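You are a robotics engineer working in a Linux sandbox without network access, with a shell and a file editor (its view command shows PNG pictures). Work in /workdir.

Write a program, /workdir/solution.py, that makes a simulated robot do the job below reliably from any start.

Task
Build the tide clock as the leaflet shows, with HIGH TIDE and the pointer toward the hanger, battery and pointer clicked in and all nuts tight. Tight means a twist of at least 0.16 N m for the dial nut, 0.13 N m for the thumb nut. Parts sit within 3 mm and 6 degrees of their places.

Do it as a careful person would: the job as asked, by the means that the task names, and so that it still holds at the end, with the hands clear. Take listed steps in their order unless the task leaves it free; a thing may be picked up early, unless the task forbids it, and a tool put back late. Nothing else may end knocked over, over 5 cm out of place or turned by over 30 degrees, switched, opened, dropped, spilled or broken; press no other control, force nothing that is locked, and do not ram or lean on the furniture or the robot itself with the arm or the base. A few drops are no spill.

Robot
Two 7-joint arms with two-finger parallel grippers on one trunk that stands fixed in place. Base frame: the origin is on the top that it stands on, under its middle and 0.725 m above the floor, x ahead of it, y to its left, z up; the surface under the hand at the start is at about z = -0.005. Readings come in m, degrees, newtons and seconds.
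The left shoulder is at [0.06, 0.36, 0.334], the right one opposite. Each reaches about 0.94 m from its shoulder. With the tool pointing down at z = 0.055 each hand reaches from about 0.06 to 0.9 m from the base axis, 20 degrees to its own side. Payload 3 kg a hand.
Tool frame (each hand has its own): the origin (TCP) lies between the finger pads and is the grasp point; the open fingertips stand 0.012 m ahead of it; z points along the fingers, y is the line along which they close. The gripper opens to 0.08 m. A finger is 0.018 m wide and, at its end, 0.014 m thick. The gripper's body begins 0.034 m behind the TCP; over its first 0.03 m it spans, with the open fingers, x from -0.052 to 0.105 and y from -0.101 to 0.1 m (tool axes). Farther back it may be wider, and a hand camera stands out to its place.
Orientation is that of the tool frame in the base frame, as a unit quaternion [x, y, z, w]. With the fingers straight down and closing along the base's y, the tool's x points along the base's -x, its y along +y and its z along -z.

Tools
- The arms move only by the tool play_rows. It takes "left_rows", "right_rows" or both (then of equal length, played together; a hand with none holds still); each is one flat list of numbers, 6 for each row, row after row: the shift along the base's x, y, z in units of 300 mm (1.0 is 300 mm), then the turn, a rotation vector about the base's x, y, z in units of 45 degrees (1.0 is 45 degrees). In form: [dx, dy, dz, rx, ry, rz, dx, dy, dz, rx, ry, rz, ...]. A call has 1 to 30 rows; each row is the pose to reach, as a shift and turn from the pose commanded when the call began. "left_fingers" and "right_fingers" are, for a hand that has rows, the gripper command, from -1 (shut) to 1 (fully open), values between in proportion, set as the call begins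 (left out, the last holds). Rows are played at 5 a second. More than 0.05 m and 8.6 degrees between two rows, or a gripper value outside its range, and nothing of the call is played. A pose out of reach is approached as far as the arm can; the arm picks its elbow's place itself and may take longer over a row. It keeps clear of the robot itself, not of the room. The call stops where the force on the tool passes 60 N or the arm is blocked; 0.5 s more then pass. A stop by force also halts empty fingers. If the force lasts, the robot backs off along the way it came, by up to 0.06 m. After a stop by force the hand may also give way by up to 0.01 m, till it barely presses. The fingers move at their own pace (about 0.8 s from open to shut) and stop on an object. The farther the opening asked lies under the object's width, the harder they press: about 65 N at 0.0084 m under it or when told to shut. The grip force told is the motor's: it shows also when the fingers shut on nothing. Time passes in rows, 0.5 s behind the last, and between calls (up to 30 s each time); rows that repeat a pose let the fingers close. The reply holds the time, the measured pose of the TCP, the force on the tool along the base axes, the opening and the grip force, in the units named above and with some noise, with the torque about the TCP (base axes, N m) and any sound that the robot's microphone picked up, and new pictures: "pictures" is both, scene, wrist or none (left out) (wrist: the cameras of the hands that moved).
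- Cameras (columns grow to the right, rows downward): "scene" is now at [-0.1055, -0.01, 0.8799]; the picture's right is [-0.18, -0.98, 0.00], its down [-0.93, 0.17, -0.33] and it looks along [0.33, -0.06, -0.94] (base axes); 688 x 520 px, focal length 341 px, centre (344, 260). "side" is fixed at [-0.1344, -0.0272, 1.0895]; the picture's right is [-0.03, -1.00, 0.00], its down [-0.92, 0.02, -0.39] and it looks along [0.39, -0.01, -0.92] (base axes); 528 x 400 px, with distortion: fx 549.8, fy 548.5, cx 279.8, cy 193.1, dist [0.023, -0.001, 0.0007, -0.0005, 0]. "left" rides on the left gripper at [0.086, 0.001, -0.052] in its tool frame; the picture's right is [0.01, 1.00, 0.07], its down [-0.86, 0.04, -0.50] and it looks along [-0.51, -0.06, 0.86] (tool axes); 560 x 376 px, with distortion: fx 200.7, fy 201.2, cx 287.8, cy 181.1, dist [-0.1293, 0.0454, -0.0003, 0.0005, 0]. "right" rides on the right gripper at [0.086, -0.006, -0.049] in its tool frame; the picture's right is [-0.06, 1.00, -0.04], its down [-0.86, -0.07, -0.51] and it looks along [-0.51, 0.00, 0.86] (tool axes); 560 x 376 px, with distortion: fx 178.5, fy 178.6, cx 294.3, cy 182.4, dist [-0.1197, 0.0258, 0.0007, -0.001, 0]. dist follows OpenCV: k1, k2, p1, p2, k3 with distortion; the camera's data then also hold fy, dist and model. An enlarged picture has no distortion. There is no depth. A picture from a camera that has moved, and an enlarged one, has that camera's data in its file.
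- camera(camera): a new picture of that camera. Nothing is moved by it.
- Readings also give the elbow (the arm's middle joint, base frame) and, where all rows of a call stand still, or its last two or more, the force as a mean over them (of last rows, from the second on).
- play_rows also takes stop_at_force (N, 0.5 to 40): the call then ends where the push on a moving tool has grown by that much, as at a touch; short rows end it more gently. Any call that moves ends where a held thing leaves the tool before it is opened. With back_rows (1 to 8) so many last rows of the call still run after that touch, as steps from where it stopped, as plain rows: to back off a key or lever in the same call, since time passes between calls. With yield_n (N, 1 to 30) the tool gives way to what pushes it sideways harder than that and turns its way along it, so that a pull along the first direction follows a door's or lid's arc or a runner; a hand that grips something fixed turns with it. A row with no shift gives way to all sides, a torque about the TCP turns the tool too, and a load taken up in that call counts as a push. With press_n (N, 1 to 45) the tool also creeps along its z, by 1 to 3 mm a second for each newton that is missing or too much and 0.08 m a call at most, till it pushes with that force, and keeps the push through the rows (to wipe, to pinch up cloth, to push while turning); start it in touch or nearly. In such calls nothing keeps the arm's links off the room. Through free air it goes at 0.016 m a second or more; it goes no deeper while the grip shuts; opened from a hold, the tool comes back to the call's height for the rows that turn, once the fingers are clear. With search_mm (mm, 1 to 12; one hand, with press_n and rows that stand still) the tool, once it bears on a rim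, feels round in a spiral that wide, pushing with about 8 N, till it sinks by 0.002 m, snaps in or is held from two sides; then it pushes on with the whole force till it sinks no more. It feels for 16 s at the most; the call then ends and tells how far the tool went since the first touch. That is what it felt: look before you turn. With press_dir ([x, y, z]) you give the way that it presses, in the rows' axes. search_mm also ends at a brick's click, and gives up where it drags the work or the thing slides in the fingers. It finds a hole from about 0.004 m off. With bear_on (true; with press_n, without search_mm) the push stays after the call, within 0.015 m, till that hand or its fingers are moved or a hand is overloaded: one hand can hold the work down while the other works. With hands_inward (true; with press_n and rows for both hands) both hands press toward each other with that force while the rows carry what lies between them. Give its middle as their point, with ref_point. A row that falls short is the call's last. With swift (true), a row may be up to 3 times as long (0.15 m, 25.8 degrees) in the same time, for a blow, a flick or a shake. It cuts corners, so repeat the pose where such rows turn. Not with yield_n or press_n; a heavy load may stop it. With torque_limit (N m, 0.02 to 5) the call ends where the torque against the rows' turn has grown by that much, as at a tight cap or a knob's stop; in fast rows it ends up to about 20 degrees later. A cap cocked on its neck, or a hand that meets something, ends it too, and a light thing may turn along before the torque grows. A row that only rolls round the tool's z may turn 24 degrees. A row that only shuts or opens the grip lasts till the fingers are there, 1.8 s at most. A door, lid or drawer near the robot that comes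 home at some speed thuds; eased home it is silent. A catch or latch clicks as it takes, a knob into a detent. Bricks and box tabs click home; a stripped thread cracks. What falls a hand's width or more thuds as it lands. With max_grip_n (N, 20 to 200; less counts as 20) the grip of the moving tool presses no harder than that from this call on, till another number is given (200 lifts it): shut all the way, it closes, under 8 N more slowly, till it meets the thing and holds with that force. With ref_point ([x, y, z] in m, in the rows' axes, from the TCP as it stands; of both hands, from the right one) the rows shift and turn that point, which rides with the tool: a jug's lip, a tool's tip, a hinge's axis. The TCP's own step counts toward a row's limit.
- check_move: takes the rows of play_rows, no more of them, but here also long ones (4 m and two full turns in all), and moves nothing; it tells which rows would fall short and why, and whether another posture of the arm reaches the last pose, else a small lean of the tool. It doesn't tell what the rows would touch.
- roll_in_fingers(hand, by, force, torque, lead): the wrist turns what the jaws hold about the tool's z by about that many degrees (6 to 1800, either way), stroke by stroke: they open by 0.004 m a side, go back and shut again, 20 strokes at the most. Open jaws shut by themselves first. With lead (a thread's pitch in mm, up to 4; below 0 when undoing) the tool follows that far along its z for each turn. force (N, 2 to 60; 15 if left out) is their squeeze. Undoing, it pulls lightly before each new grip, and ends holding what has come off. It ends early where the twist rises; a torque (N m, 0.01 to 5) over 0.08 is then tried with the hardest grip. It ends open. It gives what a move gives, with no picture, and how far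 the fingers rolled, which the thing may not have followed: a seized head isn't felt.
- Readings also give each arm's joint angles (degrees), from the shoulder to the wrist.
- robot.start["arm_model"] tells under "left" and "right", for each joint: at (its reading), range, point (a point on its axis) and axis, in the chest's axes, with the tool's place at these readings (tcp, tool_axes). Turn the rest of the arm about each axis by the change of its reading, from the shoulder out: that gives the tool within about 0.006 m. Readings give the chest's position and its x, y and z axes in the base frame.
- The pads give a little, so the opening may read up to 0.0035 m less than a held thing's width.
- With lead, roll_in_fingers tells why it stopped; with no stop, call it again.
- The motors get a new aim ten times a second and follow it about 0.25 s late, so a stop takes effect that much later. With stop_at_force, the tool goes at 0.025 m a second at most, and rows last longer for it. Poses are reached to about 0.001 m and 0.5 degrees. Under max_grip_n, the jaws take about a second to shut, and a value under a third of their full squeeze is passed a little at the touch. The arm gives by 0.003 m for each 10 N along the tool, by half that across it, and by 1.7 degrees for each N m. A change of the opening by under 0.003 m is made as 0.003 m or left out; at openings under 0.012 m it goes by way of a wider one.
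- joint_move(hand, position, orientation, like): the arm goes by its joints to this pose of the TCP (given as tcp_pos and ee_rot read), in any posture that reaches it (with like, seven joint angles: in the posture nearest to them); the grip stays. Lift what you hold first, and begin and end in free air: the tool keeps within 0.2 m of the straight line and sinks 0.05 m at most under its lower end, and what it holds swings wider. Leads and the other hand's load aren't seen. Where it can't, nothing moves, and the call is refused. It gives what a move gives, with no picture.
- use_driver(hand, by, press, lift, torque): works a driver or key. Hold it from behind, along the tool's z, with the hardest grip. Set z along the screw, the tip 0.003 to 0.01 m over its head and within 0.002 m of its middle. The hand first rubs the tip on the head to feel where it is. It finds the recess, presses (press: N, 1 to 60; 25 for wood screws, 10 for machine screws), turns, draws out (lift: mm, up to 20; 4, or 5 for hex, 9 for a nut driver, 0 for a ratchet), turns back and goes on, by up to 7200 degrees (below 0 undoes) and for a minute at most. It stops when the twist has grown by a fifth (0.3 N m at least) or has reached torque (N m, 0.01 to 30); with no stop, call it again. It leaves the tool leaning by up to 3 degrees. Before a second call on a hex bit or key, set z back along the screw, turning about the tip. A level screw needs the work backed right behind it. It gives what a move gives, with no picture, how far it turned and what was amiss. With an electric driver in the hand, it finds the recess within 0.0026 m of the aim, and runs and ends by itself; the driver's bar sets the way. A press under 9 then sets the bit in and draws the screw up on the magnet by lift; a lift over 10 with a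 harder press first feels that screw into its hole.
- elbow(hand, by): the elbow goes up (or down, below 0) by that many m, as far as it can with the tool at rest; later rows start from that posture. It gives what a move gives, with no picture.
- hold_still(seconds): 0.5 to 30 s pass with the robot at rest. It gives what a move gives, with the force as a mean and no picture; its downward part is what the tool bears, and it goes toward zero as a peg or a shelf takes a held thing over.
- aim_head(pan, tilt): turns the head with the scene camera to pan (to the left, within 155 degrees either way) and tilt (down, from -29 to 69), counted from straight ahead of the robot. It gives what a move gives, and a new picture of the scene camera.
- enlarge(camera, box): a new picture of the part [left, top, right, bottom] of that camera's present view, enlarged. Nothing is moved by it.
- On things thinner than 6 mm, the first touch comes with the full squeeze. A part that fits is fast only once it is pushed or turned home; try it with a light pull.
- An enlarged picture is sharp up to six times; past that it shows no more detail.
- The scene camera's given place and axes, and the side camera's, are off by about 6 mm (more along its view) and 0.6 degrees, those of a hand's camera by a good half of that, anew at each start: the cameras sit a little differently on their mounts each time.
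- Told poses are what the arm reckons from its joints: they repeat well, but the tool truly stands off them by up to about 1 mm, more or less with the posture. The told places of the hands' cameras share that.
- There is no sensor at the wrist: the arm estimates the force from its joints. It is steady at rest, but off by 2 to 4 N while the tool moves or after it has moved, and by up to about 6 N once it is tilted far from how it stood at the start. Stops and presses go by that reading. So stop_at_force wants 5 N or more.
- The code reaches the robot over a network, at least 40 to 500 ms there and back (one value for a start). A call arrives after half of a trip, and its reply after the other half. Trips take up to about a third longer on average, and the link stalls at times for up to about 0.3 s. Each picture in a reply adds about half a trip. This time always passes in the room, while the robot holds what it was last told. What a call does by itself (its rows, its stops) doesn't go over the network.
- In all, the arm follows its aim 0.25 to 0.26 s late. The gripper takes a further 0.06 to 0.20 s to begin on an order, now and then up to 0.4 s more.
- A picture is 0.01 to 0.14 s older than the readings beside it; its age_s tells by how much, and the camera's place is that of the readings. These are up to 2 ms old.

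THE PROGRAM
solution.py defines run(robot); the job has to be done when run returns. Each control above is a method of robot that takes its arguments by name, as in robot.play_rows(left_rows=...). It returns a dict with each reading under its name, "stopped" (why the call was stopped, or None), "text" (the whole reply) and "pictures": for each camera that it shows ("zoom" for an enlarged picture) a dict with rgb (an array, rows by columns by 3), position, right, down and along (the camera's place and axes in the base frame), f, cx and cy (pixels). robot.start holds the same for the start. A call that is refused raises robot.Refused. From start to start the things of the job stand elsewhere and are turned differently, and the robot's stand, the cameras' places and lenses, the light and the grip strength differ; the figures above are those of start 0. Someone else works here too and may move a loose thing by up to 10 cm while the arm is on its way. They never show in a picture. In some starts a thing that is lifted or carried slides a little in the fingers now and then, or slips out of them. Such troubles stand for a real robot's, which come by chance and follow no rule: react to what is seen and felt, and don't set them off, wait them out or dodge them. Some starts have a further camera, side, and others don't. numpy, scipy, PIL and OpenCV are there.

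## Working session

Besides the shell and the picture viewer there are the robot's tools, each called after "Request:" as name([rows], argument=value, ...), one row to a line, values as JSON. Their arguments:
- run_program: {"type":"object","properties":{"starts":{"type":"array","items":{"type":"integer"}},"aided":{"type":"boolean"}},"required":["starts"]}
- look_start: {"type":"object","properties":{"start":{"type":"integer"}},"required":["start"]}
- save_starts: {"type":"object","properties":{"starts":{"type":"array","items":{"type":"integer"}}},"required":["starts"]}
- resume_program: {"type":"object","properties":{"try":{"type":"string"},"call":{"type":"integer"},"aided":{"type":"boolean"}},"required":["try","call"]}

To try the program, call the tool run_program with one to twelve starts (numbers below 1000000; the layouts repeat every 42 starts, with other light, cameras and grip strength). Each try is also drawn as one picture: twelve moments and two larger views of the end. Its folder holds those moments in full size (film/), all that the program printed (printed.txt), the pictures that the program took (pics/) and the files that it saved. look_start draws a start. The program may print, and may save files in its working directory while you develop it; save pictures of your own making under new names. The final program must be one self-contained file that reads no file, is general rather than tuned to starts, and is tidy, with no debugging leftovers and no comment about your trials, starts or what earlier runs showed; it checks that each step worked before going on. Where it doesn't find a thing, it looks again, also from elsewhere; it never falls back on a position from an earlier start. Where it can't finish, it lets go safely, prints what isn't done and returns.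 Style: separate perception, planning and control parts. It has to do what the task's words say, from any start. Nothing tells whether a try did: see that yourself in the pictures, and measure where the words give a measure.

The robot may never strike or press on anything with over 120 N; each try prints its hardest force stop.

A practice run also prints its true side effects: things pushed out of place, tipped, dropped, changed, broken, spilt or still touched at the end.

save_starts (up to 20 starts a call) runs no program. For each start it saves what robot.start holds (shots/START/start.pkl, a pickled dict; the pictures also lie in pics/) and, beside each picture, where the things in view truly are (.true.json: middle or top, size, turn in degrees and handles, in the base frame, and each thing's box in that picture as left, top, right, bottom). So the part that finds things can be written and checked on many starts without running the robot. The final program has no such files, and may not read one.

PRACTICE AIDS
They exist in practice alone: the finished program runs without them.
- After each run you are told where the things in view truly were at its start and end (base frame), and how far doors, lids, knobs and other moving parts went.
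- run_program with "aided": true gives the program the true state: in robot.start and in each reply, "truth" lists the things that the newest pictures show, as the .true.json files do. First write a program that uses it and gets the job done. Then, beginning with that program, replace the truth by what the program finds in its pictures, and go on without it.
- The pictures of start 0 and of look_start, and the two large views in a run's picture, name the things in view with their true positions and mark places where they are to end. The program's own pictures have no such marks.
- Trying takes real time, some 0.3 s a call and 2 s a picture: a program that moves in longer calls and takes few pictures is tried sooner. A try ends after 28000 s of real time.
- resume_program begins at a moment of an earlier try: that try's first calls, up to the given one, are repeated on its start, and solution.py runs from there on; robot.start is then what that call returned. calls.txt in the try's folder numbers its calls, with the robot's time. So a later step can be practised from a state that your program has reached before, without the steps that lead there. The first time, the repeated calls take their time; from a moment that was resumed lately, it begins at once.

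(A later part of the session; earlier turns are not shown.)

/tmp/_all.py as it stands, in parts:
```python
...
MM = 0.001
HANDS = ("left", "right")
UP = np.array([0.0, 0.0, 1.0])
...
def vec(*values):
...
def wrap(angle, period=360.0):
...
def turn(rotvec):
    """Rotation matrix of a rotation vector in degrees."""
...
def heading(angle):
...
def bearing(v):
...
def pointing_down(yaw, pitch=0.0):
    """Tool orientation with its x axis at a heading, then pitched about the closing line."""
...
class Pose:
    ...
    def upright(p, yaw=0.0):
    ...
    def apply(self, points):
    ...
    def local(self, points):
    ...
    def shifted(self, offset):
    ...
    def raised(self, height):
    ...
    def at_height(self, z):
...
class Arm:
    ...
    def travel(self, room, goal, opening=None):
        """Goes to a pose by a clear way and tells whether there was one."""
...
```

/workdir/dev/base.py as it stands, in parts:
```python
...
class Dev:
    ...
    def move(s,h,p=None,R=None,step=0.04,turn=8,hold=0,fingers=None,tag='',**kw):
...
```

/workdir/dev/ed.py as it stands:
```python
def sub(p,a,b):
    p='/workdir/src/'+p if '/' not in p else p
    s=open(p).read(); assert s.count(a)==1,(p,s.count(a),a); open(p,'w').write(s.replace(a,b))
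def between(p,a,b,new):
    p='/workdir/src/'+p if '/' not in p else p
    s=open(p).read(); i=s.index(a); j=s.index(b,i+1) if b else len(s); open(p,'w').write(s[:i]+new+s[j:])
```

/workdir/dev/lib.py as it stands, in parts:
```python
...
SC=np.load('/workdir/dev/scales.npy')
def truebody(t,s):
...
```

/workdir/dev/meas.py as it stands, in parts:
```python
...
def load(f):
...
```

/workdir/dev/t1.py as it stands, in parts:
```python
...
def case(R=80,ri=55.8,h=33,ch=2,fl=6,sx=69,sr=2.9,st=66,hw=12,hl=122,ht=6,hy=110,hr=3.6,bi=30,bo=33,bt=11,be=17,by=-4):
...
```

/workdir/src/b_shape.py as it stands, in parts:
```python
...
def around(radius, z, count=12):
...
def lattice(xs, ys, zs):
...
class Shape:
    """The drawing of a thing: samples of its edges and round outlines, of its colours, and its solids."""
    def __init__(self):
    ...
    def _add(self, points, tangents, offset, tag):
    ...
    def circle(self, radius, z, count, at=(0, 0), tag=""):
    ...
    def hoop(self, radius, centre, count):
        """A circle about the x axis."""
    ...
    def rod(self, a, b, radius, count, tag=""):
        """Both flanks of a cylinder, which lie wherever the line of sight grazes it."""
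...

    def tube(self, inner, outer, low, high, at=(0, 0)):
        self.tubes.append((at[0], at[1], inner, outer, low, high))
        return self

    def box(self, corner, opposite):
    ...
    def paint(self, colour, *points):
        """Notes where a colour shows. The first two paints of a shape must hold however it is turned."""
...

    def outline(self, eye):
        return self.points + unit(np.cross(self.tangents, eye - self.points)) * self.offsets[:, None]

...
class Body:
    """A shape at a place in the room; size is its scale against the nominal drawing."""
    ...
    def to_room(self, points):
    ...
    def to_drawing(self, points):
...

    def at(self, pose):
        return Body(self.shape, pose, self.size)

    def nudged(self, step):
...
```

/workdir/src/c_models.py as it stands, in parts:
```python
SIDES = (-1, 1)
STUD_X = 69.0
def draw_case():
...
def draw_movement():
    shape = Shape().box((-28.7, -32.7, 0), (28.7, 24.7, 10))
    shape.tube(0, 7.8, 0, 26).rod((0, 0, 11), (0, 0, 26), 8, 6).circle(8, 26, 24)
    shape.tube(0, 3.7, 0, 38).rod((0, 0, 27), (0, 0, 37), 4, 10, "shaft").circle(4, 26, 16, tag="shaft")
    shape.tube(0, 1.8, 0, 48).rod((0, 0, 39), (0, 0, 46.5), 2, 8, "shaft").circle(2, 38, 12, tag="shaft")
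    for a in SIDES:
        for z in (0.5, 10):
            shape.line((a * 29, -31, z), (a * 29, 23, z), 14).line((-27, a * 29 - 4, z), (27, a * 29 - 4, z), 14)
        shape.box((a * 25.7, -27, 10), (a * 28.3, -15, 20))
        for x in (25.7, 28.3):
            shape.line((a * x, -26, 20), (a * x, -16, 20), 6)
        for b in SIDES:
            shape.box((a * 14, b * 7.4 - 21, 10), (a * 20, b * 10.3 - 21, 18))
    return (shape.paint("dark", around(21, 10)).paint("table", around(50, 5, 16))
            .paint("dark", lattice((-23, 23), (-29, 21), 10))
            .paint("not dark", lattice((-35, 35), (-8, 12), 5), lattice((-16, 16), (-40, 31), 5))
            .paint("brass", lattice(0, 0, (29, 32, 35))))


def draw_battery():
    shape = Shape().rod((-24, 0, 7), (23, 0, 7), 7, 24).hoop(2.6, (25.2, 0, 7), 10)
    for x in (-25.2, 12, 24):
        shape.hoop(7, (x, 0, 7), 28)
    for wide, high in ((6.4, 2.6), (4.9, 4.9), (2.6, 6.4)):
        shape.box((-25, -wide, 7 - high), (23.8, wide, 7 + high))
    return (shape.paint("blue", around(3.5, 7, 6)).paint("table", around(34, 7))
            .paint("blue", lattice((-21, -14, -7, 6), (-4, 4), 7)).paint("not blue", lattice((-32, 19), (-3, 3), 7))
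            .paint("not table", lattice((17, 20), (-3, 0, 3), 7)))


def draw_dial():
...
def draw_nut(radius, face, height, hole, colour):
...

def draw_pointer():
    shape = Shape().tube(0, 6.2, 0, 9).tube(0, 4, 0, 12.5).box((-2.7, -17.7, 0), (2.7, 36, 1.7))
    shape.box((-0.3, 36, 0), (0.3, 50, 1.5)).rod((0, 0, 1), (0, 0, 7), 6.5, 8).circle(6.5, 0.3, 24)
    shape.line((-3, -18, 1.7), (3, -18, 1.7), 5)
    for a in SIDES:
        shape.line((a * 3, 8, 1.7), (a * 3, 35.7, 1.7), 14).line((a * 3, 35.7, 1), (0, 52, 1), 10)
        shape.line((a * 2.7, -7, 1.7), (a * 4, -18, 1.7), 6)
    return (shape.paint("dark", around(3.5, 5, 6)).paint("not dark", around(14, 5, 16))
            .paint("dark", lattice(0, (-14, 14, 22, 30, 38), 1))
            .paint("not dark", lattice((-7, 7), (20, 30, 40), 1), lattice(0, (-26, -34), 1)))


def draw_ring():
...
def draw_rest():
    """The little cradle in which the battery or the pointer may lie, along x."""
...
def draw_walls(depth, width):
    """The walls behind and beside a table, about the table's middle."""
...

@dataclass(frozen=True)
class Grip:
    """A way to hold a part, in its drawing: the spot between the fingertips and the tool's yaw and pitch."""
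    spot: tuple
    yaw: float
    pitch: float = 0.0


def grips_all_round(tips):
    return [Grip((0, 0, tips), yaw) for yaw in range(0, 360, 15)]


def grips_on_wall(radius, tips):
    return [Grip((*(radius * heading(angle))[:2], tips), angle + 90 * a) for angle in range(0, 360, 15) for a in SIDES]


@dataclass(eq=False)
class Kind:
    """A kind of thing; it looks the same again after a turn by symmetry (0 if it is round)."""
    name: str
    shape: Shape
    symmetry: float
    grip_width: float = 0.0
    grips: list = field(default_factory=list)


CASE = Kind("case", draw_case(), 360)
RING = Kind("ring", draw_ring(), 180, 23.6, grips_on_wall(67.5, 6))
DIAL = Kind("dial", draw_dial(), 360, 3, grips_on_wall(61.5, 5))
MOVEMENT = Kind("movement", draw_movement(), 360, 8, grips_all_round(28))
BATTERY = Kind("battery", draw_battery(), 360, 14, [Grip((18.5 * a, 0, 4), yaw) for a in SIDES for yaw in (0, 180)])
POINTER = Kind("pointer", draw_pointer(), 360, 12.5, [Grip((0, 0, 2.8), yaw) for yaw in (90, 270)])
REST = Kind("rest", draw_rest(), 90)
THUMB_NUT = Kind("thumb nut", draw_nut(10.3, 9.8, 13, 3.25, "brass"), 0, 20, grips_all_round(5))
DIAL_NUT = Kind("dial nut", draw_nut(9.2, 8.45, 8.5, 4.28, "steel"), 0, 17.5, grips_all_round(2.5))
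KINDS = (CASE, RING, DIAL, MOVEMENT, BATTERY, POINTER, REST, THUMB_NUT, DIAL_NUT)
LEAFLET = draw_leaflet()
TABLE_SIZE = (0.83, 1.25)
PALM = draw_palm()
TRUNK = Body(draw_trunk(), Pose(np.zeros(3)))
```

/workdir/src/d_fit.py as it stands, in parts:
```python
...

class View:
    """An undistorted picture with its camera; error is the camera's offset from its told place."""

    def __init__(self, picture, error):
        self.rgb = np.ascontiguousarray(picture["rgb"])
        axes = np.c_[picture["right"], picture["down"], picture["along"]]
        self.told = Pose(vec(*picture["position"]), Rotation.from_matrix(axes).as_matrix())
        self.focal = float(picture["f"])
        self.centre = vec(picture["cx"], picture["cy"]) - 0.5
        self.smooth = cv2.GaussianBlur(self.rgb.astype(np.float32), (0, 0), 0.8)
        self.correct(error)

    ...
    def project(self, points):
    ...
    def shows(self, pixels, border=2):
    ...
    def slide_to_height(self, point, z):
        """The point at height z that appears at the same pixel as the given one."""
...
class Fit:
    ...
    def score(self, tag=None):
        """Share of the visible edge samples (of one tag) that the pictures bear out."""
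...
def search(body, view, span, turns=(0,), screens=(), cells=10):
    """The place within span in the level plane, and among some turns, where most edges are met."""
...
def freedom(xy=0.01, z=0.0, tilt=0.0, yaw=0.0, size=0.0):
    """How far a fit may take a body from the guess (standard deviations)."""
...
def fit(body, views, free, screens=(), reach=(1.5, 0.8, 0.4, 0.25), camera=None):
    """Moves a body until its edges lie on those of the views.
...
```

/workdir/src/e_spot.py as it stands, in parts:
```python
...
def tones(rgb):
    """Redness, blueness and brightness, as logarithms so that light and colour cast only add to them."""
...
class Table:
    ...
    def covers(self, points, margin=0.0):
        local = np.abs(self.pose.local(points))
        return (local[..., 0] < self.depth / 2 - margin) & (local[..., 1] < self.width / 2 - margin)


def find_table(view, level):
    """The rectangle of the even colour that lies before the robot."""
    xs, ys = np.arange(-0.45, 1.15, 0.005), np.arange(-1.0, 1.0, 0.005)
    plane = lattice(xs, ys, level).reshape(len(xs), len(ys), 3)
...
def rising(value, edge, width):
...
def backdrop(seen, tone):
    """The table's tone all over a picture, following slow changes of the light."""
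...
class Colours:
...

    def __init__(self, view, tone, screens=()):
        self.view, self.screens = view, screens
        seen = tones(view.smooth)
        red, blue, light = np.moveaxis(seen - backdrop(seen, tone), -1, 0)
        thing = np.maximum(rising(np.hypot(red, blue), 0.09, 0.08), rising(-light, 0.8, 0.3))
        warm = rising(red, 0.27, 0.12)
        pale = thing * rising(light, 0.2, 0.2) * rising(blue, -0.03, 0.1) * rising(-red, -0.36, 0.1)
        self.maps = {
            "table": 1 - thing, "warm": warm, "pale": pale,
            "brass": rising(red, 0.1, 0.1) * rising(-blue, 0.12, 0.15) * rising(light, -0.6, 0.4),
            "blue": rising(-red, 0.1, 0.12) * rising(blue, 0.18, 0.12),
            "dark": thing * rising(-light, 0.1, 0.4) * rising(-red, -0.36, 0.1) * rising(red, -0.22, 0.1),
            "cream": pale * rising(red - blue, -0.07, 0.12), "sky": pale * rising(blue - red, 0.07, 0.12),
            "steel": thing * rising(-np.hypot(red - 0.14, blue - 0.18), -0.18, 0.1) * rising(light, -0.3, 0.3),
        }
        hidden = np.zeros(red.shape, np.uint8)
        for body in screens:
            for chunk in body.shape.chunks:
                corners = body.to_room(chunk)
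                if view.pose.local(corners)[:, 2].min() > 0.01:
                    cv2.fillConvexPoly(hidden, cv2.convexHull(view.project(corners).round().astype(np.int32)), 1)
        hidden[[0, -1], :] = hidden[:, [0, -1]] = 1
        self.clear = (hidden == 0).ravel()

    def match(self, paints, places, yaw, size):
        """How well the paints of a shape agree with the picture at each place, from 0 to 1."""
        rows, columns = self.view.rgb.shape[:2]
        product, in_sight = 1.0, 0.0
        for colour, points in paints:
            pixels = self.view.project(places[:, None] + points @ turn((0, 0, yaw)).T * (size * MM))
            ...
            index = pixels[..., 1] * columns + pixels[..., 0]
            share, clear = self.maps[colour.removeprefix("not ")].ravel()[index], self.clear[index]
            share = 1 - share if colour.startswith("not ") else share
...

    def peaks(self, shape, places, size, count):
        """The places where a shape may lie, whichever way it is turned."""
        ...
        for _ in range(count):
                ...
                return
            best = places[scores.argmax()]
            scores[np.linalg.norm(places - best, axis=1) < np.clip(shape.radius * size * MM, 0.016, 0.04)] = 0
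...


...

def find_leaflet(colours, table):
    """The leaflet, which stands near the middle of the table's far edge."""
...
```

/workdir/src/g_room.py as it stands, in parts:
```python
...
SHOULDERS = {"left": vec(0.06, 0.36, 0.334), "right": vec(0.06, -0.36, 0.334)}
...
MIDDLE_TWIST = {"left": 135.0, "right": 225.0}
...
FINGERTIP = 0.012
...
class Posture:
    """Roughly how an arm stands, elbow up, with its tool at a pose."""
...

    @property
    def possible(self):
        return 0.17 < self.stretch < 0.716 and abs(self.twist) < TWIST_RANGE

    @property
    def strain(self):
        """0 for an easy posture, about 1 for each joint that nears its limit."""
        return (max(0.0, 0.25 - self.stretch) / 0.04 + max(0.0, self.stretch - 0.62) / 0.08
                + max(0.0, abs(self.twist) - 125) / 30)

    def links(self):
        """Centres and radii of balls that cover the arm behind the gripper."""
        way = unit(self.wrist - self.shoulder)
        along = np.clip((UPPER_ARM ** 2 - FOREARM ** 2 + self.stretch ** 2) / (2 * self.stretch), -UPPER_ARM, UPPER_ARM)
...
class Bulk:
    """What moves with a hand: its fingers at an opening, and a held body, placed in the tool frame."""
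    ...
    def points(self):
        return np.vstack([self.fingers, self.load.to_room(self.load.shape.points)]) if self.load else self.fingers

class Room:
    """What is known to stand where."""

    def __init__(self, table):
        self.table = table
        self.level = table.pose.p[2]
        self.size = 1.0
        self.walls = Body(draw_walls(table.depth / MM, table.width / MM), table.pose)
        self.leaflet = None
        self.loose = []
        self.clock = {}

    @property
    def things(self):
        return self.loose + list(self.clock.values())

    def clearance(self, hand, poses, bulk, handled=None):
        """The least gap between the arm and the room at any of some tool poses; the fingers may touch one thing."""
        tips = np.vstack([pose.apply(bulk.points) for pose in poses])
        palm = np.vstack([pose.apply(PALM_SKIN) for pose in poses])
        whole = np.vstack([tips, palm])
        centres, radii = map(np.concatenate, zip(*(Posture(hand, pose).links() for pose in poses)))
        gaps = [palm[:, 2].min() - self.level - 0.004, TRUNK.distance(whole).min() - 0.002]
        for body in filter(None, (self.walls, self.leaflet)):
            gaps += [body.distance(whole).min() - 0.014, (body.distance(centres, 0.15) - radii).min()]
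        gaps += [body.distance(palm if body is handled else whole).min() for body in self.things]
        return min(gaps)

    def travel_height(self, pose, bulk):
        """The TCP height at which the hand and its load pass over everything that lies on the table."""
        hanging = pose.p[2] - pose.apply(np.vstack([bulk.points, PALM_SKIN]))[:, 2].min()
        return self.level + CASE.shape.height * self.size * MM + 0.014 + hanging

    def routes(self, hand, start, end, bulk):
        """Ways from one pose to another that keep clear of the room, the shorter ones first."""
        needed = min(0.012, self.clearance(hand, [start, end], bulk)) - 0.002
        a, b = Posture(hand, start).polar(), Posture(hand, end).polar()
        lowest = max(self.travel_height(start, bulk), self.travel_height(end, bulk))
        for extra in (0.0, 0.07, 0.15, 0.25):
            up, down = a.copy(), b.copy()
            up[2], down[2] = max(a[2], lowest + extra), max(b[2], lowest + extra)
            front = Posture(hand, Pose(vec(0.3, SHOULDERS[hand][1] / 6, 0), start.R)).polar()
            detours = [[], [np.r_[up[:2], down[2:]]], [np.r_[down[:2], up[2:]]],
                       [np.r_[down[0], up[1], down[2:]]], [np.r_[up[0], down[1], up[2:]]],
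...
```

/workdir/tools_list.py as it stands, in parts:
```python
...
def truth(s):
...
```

View /tmp/m1.png

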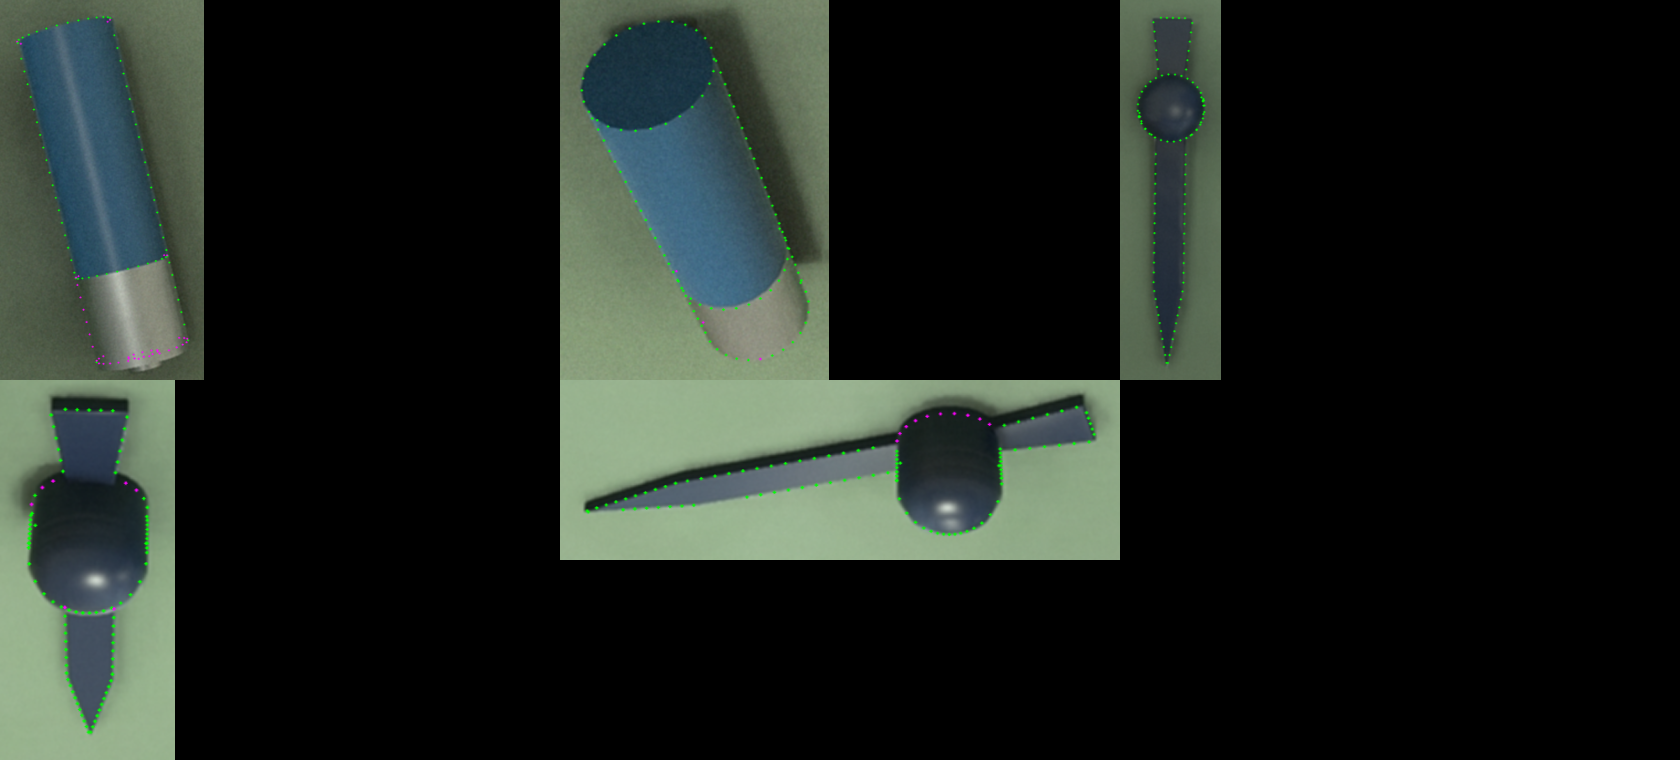

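```bash
cd /workdir && python - <<'E'
import sys; sys.path.insert(0,'dev')
from ed import *
# ---------------- shapes
sub('b_shape.py','''    def tube(self, inner''','''    def ball(self, radius, z, count):
        """The outline of a ball on the z axis."""
        return self._add(np.tile(UP * z, (count, 1)), around(1, 0, count), radius, "")

    def tube(self, inner''')
sub('b_shape.py','''    def outline(self, eye):''','''    def join(self, other, offset=(0, 0, 0), yaw=0.0):
        """Takes in the edges and solids of another shape, which may be turned by a few degrees."""
        pose, (x, y, z) = Pose.upright(offset, yaw), offset
        self.tubes += [(a + x, b + y, inner, outer, low + z, high + z) for a, b, inner, outer, low, high in other.tubes]
        self.boxes += [(low + offset, high + offset) for low, high in other.boxes]
        return self._add(pose.apply(other.points), other.tangents @ pose.R.T, other.offsets, other.tags)

    def outline(self, eye):''')
sub('b_shape.py','''    def at(self, pose):''','''    @property
    def edges(self):
        return self.to_room(self.shape.points)

    @property
    def radius(self):
        return self.shape.radius * self.size * MM

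    @property
    def top(self):
        return self.pose.p[2] + self.shape.height * self.size * MM

    def at(self, pose):''')
sub('c_models.py','''            .paint("brass", lattice(0, 0, (29, 32, 35))))''','''            .paint("brass", lattice(0, 0, (28, 31, 34))).paint("bright", lattice((-27, 27), (-24, -21, -18), 19.5)))''')
between('c_models.py','def draw_battery','    return (shape.paint("blue"','''def draw_battery():
    shape = Shape().rod((-24, 0, 7), (24, 0, 7), 7, 24)
    for x in (-25, 11, 25):
        shape.hoop(7, (x, 0, 7), 28)
    for wide, high in ((6.3, 2.5), (4.8, 4.8), (2.5, 6.3)):
        shape.box((-24.8, -wide, 7 - high), (24.8, wide, 7 + high))
''')
between('c_models.py','def draw_pointer','    return (shape.paint("dark", around(3.5','''def draw_pointer():
    shape = Shape().tube(0, 6.2, 0, 8).tube(0, 5, 0, 10.5).tube(0, 2, 0, 12.7)
    shape.box((-2.7, -17.7, 0.2), (2.7, 36, 1.5)).box((-0.3, 36, 0.2), (0.3, 50, 1.5))
    shape.rod((0, 0, 1), (0, 0, 6), 6.5, 8).circle(6.5, 0.2, 24).ball(6.5, 6.9, 32)
    for z in (0.1, 1.7):
        shape.line((-3, -18, z), (3, -18, z), 4)
        for a in SIDES:
            shape.line((a * 3, 8, z), (a * 3, 35.7, z), 10).line((a * 3, 35.7, z), (0, 52, z), 6)
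            shape.line((a * 2.7, -7, z), (a * 4, -18, z), 4)
''')
between('c_models.py','@dataclass(frozen=True)\nclass Grip','LEAFLET = draw','''@dataclass(frozen=True)
class Grip:
    """A way to hold a part, in its drawing: the spot between the fingertips, the width there, and the tool's turn."""
    spot: tuple
    width: float
    yaw: float
    cost: float = 0.0
    pitch: float = 0.0


def grips_all_round(tips, width):
    return [Grip((0, 0, tips), width, yaw) for yaw in range(0, 360, 15)]


def grips_on_wall(radius, tips, width):
    """Grips across a round wall; those far from the studs are best."""
    return [Grip((*(radius * heading(angle))[:2], tips), width, angle + 90 * a, 0.6 * abs(heading(angle)[0]))
            for angle in range(0, 360, 15) for a in SIDES]


@dataclass(eq=False)
class Kind:
    """A kind of thing. It looks the same after a turn by symmetry (0 if it is round), and lies at one of the heights.

    The grips are fit for putting it into the clock, the spare grips only for moving it about the table.
    """
    name: str
    shape: Shape
    symmetry: float
    grips: list = field(default_factory=list)
    spare_grips: list = field(default_factory=list)
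    heights: tuple = (0,)


@dataclass(eq=False)
class Thing:
    """One thing of a kind, where it was last seen, and how sure that sighting was."""
    kind: Kind
    body: Body
    score: float = 1.0


@dataclass(eq=False)
class Seat:
    """Where a part belongs, in the case's drawing.

    On its way down its foot may first meet something at the height entry, and it comes to rest at landing,
    from where it is pressed or screwed home. A part on the shaft follows the movement's play in the case.
    """
    name: str
    kind: Kind
    place: tuple
    entry: float
    landing: float
    on_shaft: bool = False


REST_FLOOR, REST_TOP = 6.0, 11.0
CASE = Kind("case", draw_case(), 360)
RING = Kind("ring", draw_ring(), 180, grips_on_wall(67.5, 6, 23.6))
DIAL = Kind("dial", draw_dial(), 360, grips_on_wall(61.5, 5, 3))
MOVEMENT = Kind("movement", draw_movement(), 360, grips_all_round(28, 8))
BATTERY = Kind("battery", draw_battery(), 360, [Grip((18.8 * a, 0, 4), 14, yaw) for a in SIDES for yaw in (0, 180)],
               [Grip((0, 0, 3), 50 if yaw % 180 else 14, yaw) for yaw in range(0, 360, 90)], (0, REST_FLOOR))
POINTER = Kind("pointer", draw_pointer(), 360, [Grip((0, 0, 2.8), 12.5, yaw) for yaw in (90, 270)],
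               grips_all_round(2.8, 12.5), (0, REST_FLOOR))
THUMB_NUT = Kind("thumb nut", draw_nut(10.3, 9.8, 13, 3.25, "brass"), 0, grips_all_round(6, 20))
DIAL_NUT = Kind("dial nut", draw_nut(9.2, 8.45, 8.5, 4.28, "steel"), 0, grips_all_round(2.5, 17.5))
REST = Kind("rest", draw_rest(), 180)
KINDS = (RING, DIAL, MOVEMENT, BATTERY, POINTER, THUMB_NUT, DIAL_NUT, REST)

SEATS = (
    Seat("movement", MOVEMENT, (0, 0, 6), 10.7, 6),
    Seat("battery", BATTERY, (0, -21, 16.5), 26, 22.5, on_shaft=True),
    Seat("dial", DIAL, (0, 0, 32), 54, 32, on_shaft=True),
    Seat("dial nut", DIAL_NUT, (0, 0, 35), 54, 40.8, on_shaft=True),
    Seat("pointer", POINTER, (0, 0, 45.8), 54, 49, on_shaft=True),
    Seat("ring", RING, (0, 0, 33), 66, 33),
    Seat("first thumb nut", THUMB_NUT, (STUD_X, 0, 52), 66, 62.8),
    Seat("second thumb nut", THUMB_NUT, (-STUD_X, 0, 52), 66, 62.8),
)
RIM_HEIGHT = 33.0
''')
# ---------------- fit
sub('d_fit.py','''class View:''','''def camera_pose(picture):
    axes = np.c_[picture["right"], picture["down"], picture["along"]]
    return Pose(vec(*picture["position"]), Rotation.from_matrix(axes).as_matrix())


class View:''')
sub('d_fit.py','''        axes = np.c_[picture["right"], picture["down"], picture["along"]]
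        self.told = Pose(vec(*picture["position"]), Rotation.from_matrix(axes).as_matrix())
''','''        self.told = camera_pose(picture)
''')
# ---------------- spot
sub('e_spot.py','''        return (local[..., 0] < self.depth / 2 - margin) & (local[..., 1] < self.width / 2 - margin)
''','''        return (local[..., 0] < self.depth / 2 - margin) & (local[..., 1] < self.width / 2 - margin)

    def places(self, spacing):
        xs, ys = (np.arange(-side / 2, side / 2, spacing) for side in (self.depth, self.width))
        return self.pose.apply(lattice(xs, ys, 0))
''')
between('e_spot.py','    def __init__(self, view, tone, screens=()):','    def match(','''    def __init__(self, view, tone, screens):
        self.view = view
        seen = tones(view.smooth)
        red, blue, light = np.moveaxis(seen - backdrop(seen, tone), -1, 0)
        black = rising(-light, 0.95, 0.3)
        thing = np.maximum(rising(np.hypot(red, blue), 0.09, 0.08), black)
        grey = thing * rising(blue, 0.03, 0.1) * rising(-red, -0.38, 0.1) * rising(red, -0.22, 0.1)
        pale = thing * rising(light, 0.2, 0.2) * rising(blue, -0.03, 0.1) * rising(-red, -0.36, 0.1)
        self.maps = {
            "table": 1 - thing, "warm": rising(red, 0.27, 0.12), "pale": pale,
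            "brass": rising(red, 0.1, 0.1) * rising(-blue, 0.12, 0.15) * rising(light, -0.6, 0.4),
            "blue": rising(-red, 0.1, 0.12) * rising(blue, 0.18, 0.12),
            "dark": np.maximum(grey * rising(-light, -0.4, 0.5), black), "bright": rising(light, 0.3, 0.6),
            "cream": pale * rising(red - blue, -0.07, 0.12), "sky": pale * rising(blue - red, 0.07, 0.12),
            "steel": grey * rising(light, -0.3, 0.3),
        }
        self.hidden = np.pad(np.zeros(red[2:, 2:].shape, np.uint8), 1, constant_values=1)
        self.screens = []
        for body in screens:
            self.hide(body)

    def hide(self, body):
        """Leaves out the pixels that a known body covers."""
        self.screens.append(body)
        for chunk in body.shape.chunks:
            corners = body.to_room(chunk)
            if self.view.pose.local(corners)[:, 2].min() > 0.01:
                cv2.fillConvexPoly(self.hidden, cv2.convexHull(self.view.project(corners).round().astype(np.int32)), 1)

''')
sub('e_spot.py','''.ravel()[index], self.clear[index]''','''.ravel()[index], self.hidden.ravel()[index] == 0''')
between('e_spot.py','''            best = places[scores.argmax()]''','def find_leaflet','''            near = np.linalg.norm(places - places[scores.argmax()], axis=1) < np.clip(shape.radius * MM, 0.016, 0.03)
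            yield places[near & (scores > 0.95 * scores.max())].mean(axis=0)
            scores[near] = 0


def patch(centre, span, spacing):
    ticks = np.arange(-span, span + spacing / 2, spacing)
    return lattice(ticks, ticks, 0) + centre


def examine(kind, colours, place, size):
    """The likeliest pose of a kind of thing near a place on the table, by its colours and then by its edges."""
    view, shape = colours.view, kind.shape
    places = patch(place, 9.6 * MM, 1.6 * MM)
    yaws = np.arange(0, max(kind.symmetry, 1), 3)
    scores = np.array([colours.match(shape.paints, places, yaw, size) for yaw in yaws])
    top, things = scores.max(), []
    while scores.max() >= 0.75 * top:
        turned, placed = np.unravel_index(scores.argmax(), scores.shape)
        scores[np.abs(wrap(yaws - yaws[turned], kind.symmetry or 360)) < 70] = -1
        for height in kind.heights:
            foot = view.slide_to_height(places[placed], place[2] + height * size * MM)
            body = search(Body(shape, Pose.upright(foot, yaws[turned]), size), view, 4 * MM,
                          (-6, -3, 0, 3, 6) if kind.symmetry else (0,), colours.screens, cells=6)
            found = fit(body, [view], freedom(yaw=5 * bool(kind.symmetry)), colours.screens, reach=(1.5, 0.8, 0.5))
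            agreement = colours.match(shape.paints, found.body.pose.p[None], found.body.pose.yaw, size)[0]
            things.append(Thing(kind, found.body, agreement * math.sqrt(found.score())))
    return max(things, key=lambda thing: thing.score)


def spot(kind, colours, places, size, count=3):
    """Sightings of a kind of thing among some places on the table."""
    places = places[colours.view.shows(colours.view.project(places))]
    return [examine(kind, colours, place, size) for place in colours.peaks(kind.shape, places, size, count)]


def surest(things, least=0.5):
    return max((thing for thing in things if thing.score >= least), key=lambda thing: thing.score, default=None)


def triangulate(thing, level, from_above, from_aside, screens):
    """The place of a thing that was found in one view, made exact with a second one, and its score in that."""
    body, fits = thing.body, []
    for height in thing.kind.heights:
        foot = from_above.slide_to_height(body.pose.p, level + height * body.size * MM)
        fits.append(fit(body.at(Pose(foot, body.pose.R)), [from_above, from_aside],
                        freedom(z=1 * MM, yaw=3 * bool(thing.kind.symmetry)), screens))
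    body = max(fits, key=Fit.score).body
    return body, fit(body, [from_aside], freedom(xy=0.2 * MM), screens, reach=(0.4,)).score()


''')
# ---------------- room
sub('g_room.py','''        return np.vstack([self.fingers, self.load.to_room(self.load.shape.points)]) if''','''        return np.vstack([self.fingers, self.load.edges]) if''')
between('g_room.py','''    def __init__(self, table):
        self.table = table''','    def clearance','''    def __init__(self, table):
        self.table = table
        self.walls = Body(draw_walls(table.depth / MM, table.width / MM), table.pose)
        self.size = 1.0
        self.leaflet = None
        self.clock = None
        self.loose = []
        self.fitted = {}

    @property
    def level(self):
        return self.table.pose.p[2]

    @property
    def things(self):
        return [*filter(None, [self.clock]), *self.loose]

    @property
    def fixtures(self):
        return [TRUNK, *filter(None, [self.leaflet])]

    def height(self, drawn):
        """The height in the room of a height in the case's drawing."""
        return self.level + drawn * self.size * MM

    def correct(self, offset, size):
        """Shifts and scales all that is known, once a hand has measured the case more exactly."""
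        self.size = size
        self.table.pose = self.table.pose.shifted(offset)
        self.walls, self.leaflet = (body.at(body.pose.shifted(offset)) for body in (self.walls, self.leaflet))
        for thing in self.things:
            thing.body = Body(thing.body.shape, thing.body.pose.shifted(offset), size)

    def seated(self, seat):
        """The body of a part where it sits, or where it is to sit."""
        play = self.fitted[SEATS[0]][0] * (1, 1, 0) if seat.on_shaft else 0
        place, yaw = self.fitted.get(seat, (vec(*seat.place) + play, 0))
        clock = self.clock.body
        return Body(seat.kind.shape, Pose.upright(clock.to_room(place), clock.pose.yaw + yaw), self.size)

    def clock_without(self, left_out=None):
        """The case with the parts in it as one body."""
        shape = Shape().join(CASE.shape)
        shape.paints = CASE.shape.paints
        for seat, (place, yaw) in self.fitted.items():
            if seat is not left_out:
                shape.join(seat.kind.shape, place, yaw)
        return Body(shape, self.clock.body.pose, self.size)

    def build_in(self, seat, body):
        """Notes that a part sits in the clock as this body, or with None that it does not."""
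        self.fitted.pop(seat, None)
        if body:
            yaw = wrap(body.pose.yaw - self.clock.body.pose.yaw, seat.kind.symmetry) if seat.kind.symmetry else 0.0
            self.fitted[seat] = (self.clock.body.to_drawing(body.pose.p), yaw)
        self.clock.body = self.clock_without()
        self.clock.kind = replace(CASE, shape=self.clock.body.shape)

''')
sub('g_room.py','''        gaps += [body.distance(palm if body is handled else whole).min() for body in self.things]''','''        gaps += [thing.body.distance(palm if thing is handled else whole).min() for thing in self.things]''')
sub('g_room.py','''self.level + CASE.shape.height * self.size * MM + 0.014 + hanging''','''self.height(CASE.shape.height) + 0.014 + hanging''')
E
cat > src/h_plan.py <<'E'
# ======================================================================================
# Planning: looks, grips and strokes
# ======================================================================================

FETCH_PITCHES = (0, 20, 35, 48, -20, -30)
SLACK_TO_TAKE, SLACK_TO_LEAVE = 9 * MM, 4 * MM


def tool_pose(body, grip):
    """The tool's pose for a grip; a pitched hand holds with the lower corners of its pads."""
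    R = body.pose.R @ pointing_down(grip.yaw, grip.pitch)
    pad = vec(-5.5 * np.sign(grip.pitch), 0, 9) * MM
    above_tips = (3 * abs(R[2, 2]) + 3.5 * abs(R[2, 0])) * MM
    return Pose(body.to_room(grip.spot) + UP * above_tips - R @ pad, R)


def column(room, pose, bulk):
    """Poses from one near the table straight up to the height of travel."""
    top = max(room.travel_height(pose, bulk) - pose.p[2], 0.0)
    return [pose.raised(height) for height in (0, min(top, 0.012), min(top, 0.03), top)]


def effort(room, hand, poses, bulk, handled=None, roomy=0.006):
    """How awkward some tool poses are for an arm: 0 if easy and roomy, endless if they cannot be had."""
    postures = [Posture(hand, pose) for pose in poses]
    if not all(posture.possible for posture in postures):
        return math.inf
    gap = room.clearance(hand, poses, bulk, handled)
    return max(posture.strain for posture in postures) + 2 * max(0.0, 1 - gap / roomy) if gap > 0 else math.inf


@dataclass
class Move:
    """A thing is to be taken with a grip and set down as the body goal, in the clock or else on the table."""
    hand: str
    grip: Grip
    goal: Body
    into_clock: bool
    cost: float

    @property
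    def width(self):
        return self.grip.width * self.goal.size * MM


def raised_over_rest(room, thing, grips):
    """The grips as they are, or with the fingertips above the rails if the thing lies in the rest."""
    if thing.body.pose.p[2] < room.height(REST_FLOOR / 2) or REST_FLOOR not in thing.kind.heights:
        return grips
    return [replace(grip, spot=(*grip.spot[:2], REST_TOP - REST_FLOOR + 0.7)) for grip in grips]


def grip_effort(room, hand, body, grip, slack, handled, roomy):
    bulk = Bulk(grip.width * body.size * MM + slack)
    return effort(room, hand, column(room, tool_pose(body, grip), bulk), bulk, handled, roomy)


def moves_into_clock(room, thing, seat, body=None):
    """Ways to put a thing straight into its seat, from where it lies or from where body lies."""
    goal = room.seated(seat)
    goal = goal.at(goal.pose.at_height(room.height(seat.landing)))
    period = thing.kind.symmetry or 15
    goals = [goal.nudged(vec(0, 0, 0, 0, 0, angle, 0)) for angle in range(0, 360, period)]
    grips = raised_over_rest(room, thing, thing.kind.grips) if body is None else thing.kind.grips
    body, known, moves = body or thing.body, {}, []
    for hand, grip in itertools.product(HANDS, grips):
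        taking = grip.cost + grip_effort(room, hand, body, grip, SLACK_TO_TAKE, thing, 0.008)
        if taking == math.inf:
            continue
        options, twist = [], Posture(hand, tool_pose(body, grip)).twist
        for target in goals:
            pose = tool_pose(target, grip)
            key = (hand, *pose.p.round(3), round(pose.yaw))
            if key not in known:
                known[key] = grip_effort(room, hand, target, grip, SLACK_TO_LEAVE, thing, 0.004), Posture(hand, pose).twist
            leaving, end_twist = known[key]
            options.append(Move(hand, grip, target, True, taking + leaving + abs(end_twist - twist) / 900))
        moves.append(min(options, key=lambda move: move.cost))
    return [move for move in moves if move.cost < math.inf]


def free_places(room, hand, thing):
    """Places on the table with room for a thing and the fingers round it, the best for an arm first."""
    places = room.table.places(0.02)
    places = places[room.table.covers(places, thing.body.radius + 0.03) & (places[:, 0] > 0.14)]
    bodies = room.fixtures + [other.body for other in room.things if other is not thing]
    gaps = np.min([body.distance(places + UP * 0.002, 0.3) for body in bodies], axis=0) - thing.body.radius
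    stretch = {side: np.abs(np.linalg.norm((places - SHOULDERS[side])[:, :2], axis=1) - 0.5) for side in HANDS}
    merit = np.minimum(gaps, 0.05) - np.maximum(stretch[hand] - 0.14, 0) - 0.05 * sum(stretch.values())
    merit[gaps < 0.008] = -np.inf
    while merit.max() > -np.inf:
        best = places[merit.argmax()]
        merit[np.linalg.norm(places - best, axis=1) < 0.06] = -np.inf
        yield best


def resting_places(room, hand, thing, grip):
    """Bodies as which a thing held with a grip can be set on the table, the best first."""
    for place in itertools.islice(free_places(room, hand, thing), 6):
        easy = bearing(place - SHOULDERS[hand]) + 180 - grip.yaw
        for angle in (0, 40, -40, 80, -80, 120, -120, 180):
            body = thing.body.at(Pose.upright(place, easy + angle))
            if grip_effort(room, hand, body, grip, SLACK_TO_TAKE, thing, 0.012) < 1.0:
                yield body


def moves_to_table(room, thing, seat):
    """Ways to fetch a thing out of an awkward place to one from which it can be put into its seat."""
    grips = raised_over_rest(room, thing, thing.kind.spare_grips or thing.kind.grips)
    holds = []
    for hand, grip, pitch in itertools.product(HANDS, grips, FETCH_PITCHES):
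        grip = replace(grip, pitch=pitch)
        cost = abs(pitch) / 40 + grip_effort(room, hand, thing.body, grip, SLACK_TO_TAKE, thing, 0.008)
        holds += [(cost, hand, grip)] * (cost < math.inf)
    for cost, hand, grip in sorted(holds, key=lambda hold: hold[0]):
        for body in itertools.islice(resting_places(room, hand, thing, grip), 12):
            if moves_into_clock(room, thing, seat, body):
                yield Move(hand, grip, body, False, cost)
                break


def viewpoints(room, hand, camera, body, like, bulk, distance=None):
    """Tool poses from which a hand's camera looks down on a whole body; those turned like a given one are best."""
    centre = (body.edges.min(axis=0) + body.edges.max(axis=0)) / 2
    radius = np.linalg.norm(body.edges - centre, axis=1).max() + 0.012
    distance = distance or max(0.14, 1.8 * radius)
    spare = max(0.0, camera.half_angle - math.degrees(math.atan2(radius, distance)))
    wanted, options = Posture(hand, like), []
    for angle, pitch, further in itertools.product(range(-180, 180, 30), (0, 20, 35, 48, -20), (1.0, 1.4)):
        R = pointing_down(wanted.yaw + angle, pitch)
        for aside in {float(np.clip(30 - pitch, -spare, spare)), 0.0}:
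            sight = R @ turn((0, aside, 0)) @ camera.mount.R[:, 2]
            eye = centre - sight * distance * further
            pose = Pose(eye - R @ camera.mount.p, R)
            posture = Posture(hand, pose)
            cost = (math.degrees(math.acos(-sight[2])) / 40 + abs(posture.twist - wanted.twist) / 120 + 2 * (further - 1)
                    + np.linalg.norm(posture.lean - wanted.lean) / 25 + posture.strain)
            line = np.linspace(centre + UP * 0.01, eye, 16)
            if posture.possible and all(fixture.distance(line).min() > 0 for fixture in room.fixtures):
                options.append((cost, pose))
    for _, pose in sorted(options, key=lambda option: option[0]):
        if pose.p[2] > room.level + 0.04 and room.clearance(hand, column(room, pose, bulk), bulk) > 0.012:
            yield pose


def poses_to_press(room, hand, point, yaws):
    """Tool poses that put the shut fingertips on a point of the clock, the best first."""
    poses = [Pose(point + UP * FINGERTIP, pointing_down(yaw)) for yaw in yaws]
    costs = [effort(room, hand, column(room, pose, Bulk(0)), Bulk(0), room.clock) + k / 50 for k, pose in enumerate(poses)]
    return [poses[k] for k in np.argsort(costs) if costs[k] < math.inf]


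def stroke_range(room, hand, point, opening):
    """The widest run of tool yaws, as its lowest and highest, through which a hand can roll about a point."""
    middle = bearing(point - SHOULDERS[hand]) + MIDDLE_TWIST[hand]
    yaws = middle + np.arange(-150, 151, 7.5)

    def clear(yaw):
        pose = Pose(point, pointing_down(yaw))
        return Posture(hand, pose).possible and room.clearance(hand, [pose], Bulk(opening), room.clock) > 0.002

    runs = [list(run) for free, run in itertools.groupby(yaws, clear) if free]
    run = max(runs, key=len, default=[middle])
    return run[0], run[-1]


E
cat > dev/tp.py <<'E'
from lib import *
import time
os.chdir('/workdir'); sys.path.insert(0,'.')
from tools_list import truth
def mkroom(s):
    st=pickle.load(open(f'shots/{s}/start.pkl','rb')); TT=truth(s)
    T=[Thing(*truebody(t,SC[s])) for t in TT if 'leaf' not in t['name']]
    c=[t for t in T if t.kind is CASE][0]; z=c.body.pose.p[2]
    for k,p in {0:(.129,-.449),32:(.152,-.492)}.items():
        if k==s: T.append(Thing(DIAL_NUT,Body(DIAL_NUT.shape,Pose.upright((*p,z)),SC[s])))
    room=Room(find_table(View(st['pictures']['scene'],np.zeros(6)),z)); room.size=SC[s]
    lf=[t for t in TT if 'leaf' in t['name']][0]
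    room.leaflet=Body(LEAFLET,Pose.upright((*lf['centre'][:2],z),lf['yaw']),lf['size'][0]/0.42)
    room.clock=c; room.loose=[t for t in T if t is not c]; return room
if __name__=='__main__':
  for s in map(int,sys.argv[1:]) if sys.argv[1:] else range(42):
    room=mkroom(s); out=[]; t0=time.time()
    for seat in SEATS:
        th=[t for t in room.loose if t.kind is seat.kind]
        if th:
            M=sorted(moves_into_clock(room,th[0],seat),key=lambda m:m.cost); tag=seat.name[:2] if seat.kind is not DIAL_NUT else 'nut'
            txt='%s%.1f'%(M[0].hand[0],M[0].cost) if M else '-'
            if not M or M[0].cost>3:
                m=next(moves_to_table(room,th[0],seat),None); txt+='[%s p%d %.1f]'%(m.hand[0],m.grip.pitch,m.cost) if m else '[NONE]'
            room.loose.remove(th[0])
        room.build_in(seat,room.seated(seat))
        if seat.kind in(DIAL_NUT,THUMB_NUT):
            b=room.seated(seat); p=b.pose.at_height(b.top+.006).p; r=[np.ptp(stroke_range(room,h,p,0.03)) for h in HANDS]
            if min(r)<270: txt+='(%d,%d)'%tuple(r)
        out.append(tag+':'+txt)
    print(s,' '.join(out),'%.0fs'%(time.time()-t0))
E
cd dev && python tp.py
```

```text
0 mo:r2.3 ba:r1.2 di:l1.2 nut:-[NONE] po:l0.1 ri:l0.5 fi:-[NONE] se:l0.0 2sTraceback (most recent call last):
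  File "/workdir/dev/tp.py", line 24, in <module>
    m=next(moves_to_table(room,th[0],seat),None); txt+='[%s p%d %.1f]'%(m.hand[0],m.grip.pitch,m.cost) if m else '[NONE]'
  File "/tmp/_all.py", line 1188, in moves_to_table
    holds += [(cost, hand, grip)] * (cost < math.inf)
             ~~~~~~~~~~~~~~~~~~~~~^~~~~~~~~~~~~~~~~~~
TypeError: can't multiply sequence by non-int of type 'numpy.bool'
```

```bash
cd /workdir && python - <<'E'
import sys; sys.path.insert(0,'dev')
from ed import *
sub('h_plan.py','''        holds += [(cost, hand, grip)] * (cost < math.inf)
''','''        if cost < math.inf:
            holds.append((cost, hand, grip))
''')
E
cd dev && python tp.py
```

```text
0 mo:r2.3 ba:r1.2 di:l1.2 nut:-[NONE] po:l0.1 ri:l0.5 fi:-[NONE] se:l0.0 2s
1 mo:l2.0 ba:-[r p35 0.9] di:l0.4 nut:l0.0 po:r0.1 ri:l0.0 fi:l0.0 se:l0.0 2s
2 mo:r0.1 ba:r1.0 di:l0.1 nut:l0.8 po:l0.0 ri:l0.1 fi:r0.0 se:l0.0 3s
3 mo:r0.2 ba:r0.8 di:l0.2 nut:l0.6 po:l1.4 ri:l0.2 fi:l0.0 se:r0.0 2s
4 mo:r0.3 ba:l0.7 di:l0.2 nut:l0.0 po:-[r p0 0.0] ri:r0.4 fi:r0.0 se:l0.0 3s
5 mo:r0.0 ba:l1.1 di:l0.1 nut:l0.0 po:r0.1 ri:r0.1 fi:r0.0 se:l0.0 2s
6 mo:-[l p48 1.2] ba:r1.1 di:r0.3 nut:l0.0 po:r0.1 ri:r0.1 fi:l0.0 se:l0.0 3s
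7 mo:r0.0 ba:r0.7 di:l0.1 nut:r0.0 po:l0.2 ri:l0.0 fi:l0.0 se:r0.0(285,210) 2s
8 mo:r0.1 ba:r1.2 di:l0.7 nut:l0.0 po:r0.9 ri:l0.1 fi:l0.0 se:l0.5 2s
9 mo:l0.1 ba:r1.4 di:r0.5 nut:r0.0 po:r0.0 ri:l0.7 fi:r0.0 se:l0.0 2s
10 mo:r0.0 ba:r0.8 di:r0.1 nut:r1.2 po:-[l p0 0.2] ri:l0.0 fi:-[l p-20 2.0] se:l0.3 4s
11 mo:r0.1 ba:l0.8 di:l0.0 nut:r0.0 po:r0.1 ri:l0.1 fi:l1.0 se:r0.7 2s
12 mo:l0.2 ba:r0.9 di:r0.0 nut:l0.0 po:l0.9 ri:l0.1 fi:l0.0 se:l0.0 2s
13 mo:l0.1 ba:r1.1 di:r0.2 nut:-[l p35 2.5] po:l0.1 ri:l0.1 fi:r0.0 se:l0.0 3s
14 mo:r0.1 ba:r1.1 di:r0.2 nut:l0.0 po:l0.1 ri:l0.1 fi:l0.0 se:l0.0 2s
15 mo:r0.2 ba:l0.7 di:l0.4 nut:l1.1 po:r0.1 ri:r0.1 fi:l0.0 se:l0.0 2s
16 mo:r0.1 ba:l3.4[r p0 0.0] di:r0.0 nut:l0.0 po:-[r p35 0.9] ri:r0.4 fi:l0.0 se:r0.6 3s
17 mo:-[r p-20 0.6] ba:-[r p0 0.0] di:r0.4 nut:l0.0 po:l1.0 ri:r0.1 fi:l0.0 se:l0.0 3s
18 mo:r0.0 ba:l0.7 di:l0.1 nut:l0.0 po:-[r p0 1.7] ri:r0.1 fi:r0.0 se:l0.0 3s
19 mo:-[l p-20 0.5] ba:-[r p-20 0.5] di:r0.3 nut:l0.0 po:r0.4 ri:r0.2 fi:l0.7 se:l0.0 3s
20 mo:l0.2 ba:r1.2 di:l0.2 nut:l0.0 po:l0.2 ri:r0.2 fi:l0.0 se:l0.0 2s
21 mo:-[l p48 1.2] ba:r1.3 di:r0.1 nut:r0.0 po:l0.1 ri:l0.2 fi:-[NONE] se:l0.0 3s
22 mo:-[l p-20 0.5] ba:r1.1 di:r0.0 nut:l0.0 po:r0.0 ri:r0.2 fi:l0.0 fi:l0.0 3s
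23 mo:r0.0 ba:l0.9 di:l0.1 nut:r1.4 po:-[l p0 0.0] ri:r0.3 fi:-[r p35 0.9] se:l0.0 3s
24 mo:l0.0 ba:r1.0 di:l0.0 nut:r0.0 po:l0.1 ri:r0.4 fi:l0.0 se:l0.0 2s
25 mo:r0.0 ba:l0.8 di:l0.1 nut:l0.0 po:r0.1 ri:r0.3 fi:l0.5 se:r0.8 2s
26 mo:l0.1 ba:-[NONE] di:r0.1 nut:r0.0 po:r0.9 ri:l0.2 fi:l0.0 se:r0.0 2s
27 mo:r1.0 ba:l1.2 di:l0.4 nut:l0.8 po:l0.6 ri:r0.3 fi:r0.0 se:r0.0 2s
28 mo:-[l p-30 1.8] ba:-[l p0 0.8] di:r0.1 nut:l0.0 po:r0.1 ri:l0.1 fi:l1.8 se:l0.0 3s
29 mo:r0.1 ba:r1.2 di:r1.3 nut:l1.3 po:l1.6 ri:r0.2 fi:l0.4 se:r0.0(112,90) 2s
30 mo:r0.0 ba:r0.7 di:l0.2 nut:l0.8 po:-[r p35 0.9] ri:l0.0 fi:l0.0 se:r0.0 2s
31 mo:-[l p-30 0.8] ba:l0.8 di:r0.1 nut:-[r p48 1.4] po:l0.1 ri:l0.4 fi:l0.0 se:l0.0 3s
32 mo:r0.2 ba:l0.9 di:l0.0 nut:-[r p48 1.4] po:r1.0 ri:r0.1 fi:-[r p35 0.9] se:l0.0 2s
33 mo:r0.1 ba:-[r p0 0.0] di:r0.2 nut:r0.4 po:r0.1 ri:r0.2 fi:l1.0 se:l0.0 2s
34 mo:l0.0 ba:r0.9 di:r0.0 nut:r0.0 po:l0.7 ri:r0.4 fi:l0.0 se:r0.0 2s
35 mo:l0.1 ba:r0.9 di:r0.1 nut:l0.0 po:l1.0 ri:r0.0 fi:l0.0 se:r0.0 2s
36 mo:r0.1 ba:r0.8 di:r0.2 nut:l0.0 po:-[l p0 1.6] ri:r0.0 fi:l0.0 se:r0.0 2s
37 mo:r0.1 ba:r0.9 di:l0.2 nut:l1.0 po:-[r p35 0.9] ri:r0.1 fi:l1.5 se:l0.0 2s
38 mo:r0.0 ba:l1.0 di:r0.5 nut:l0.0 po:r1.3 ri:r0.1 fi:r0.0 se:l0.0 2s
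39 mo:r0.0 ba:-[NONE] di:r0.2 nut:l0.0 po:r0.1 ri:l0.1 fi:l0.0 se:l0.1 2s
40 mo:l0.2 ba:r1.0 di:l0.1 nut:l0.0 po:-[l p0 0.0] ri:r0.3 fi:r0.0 se:l0.0 2s
41 mo:r0.1 ba:r0.9 di:l0.3 nut:-[l p-20 0.5] po:l0.2 ri:l0.1 fi:l0.0 se:l0.0 3s
```

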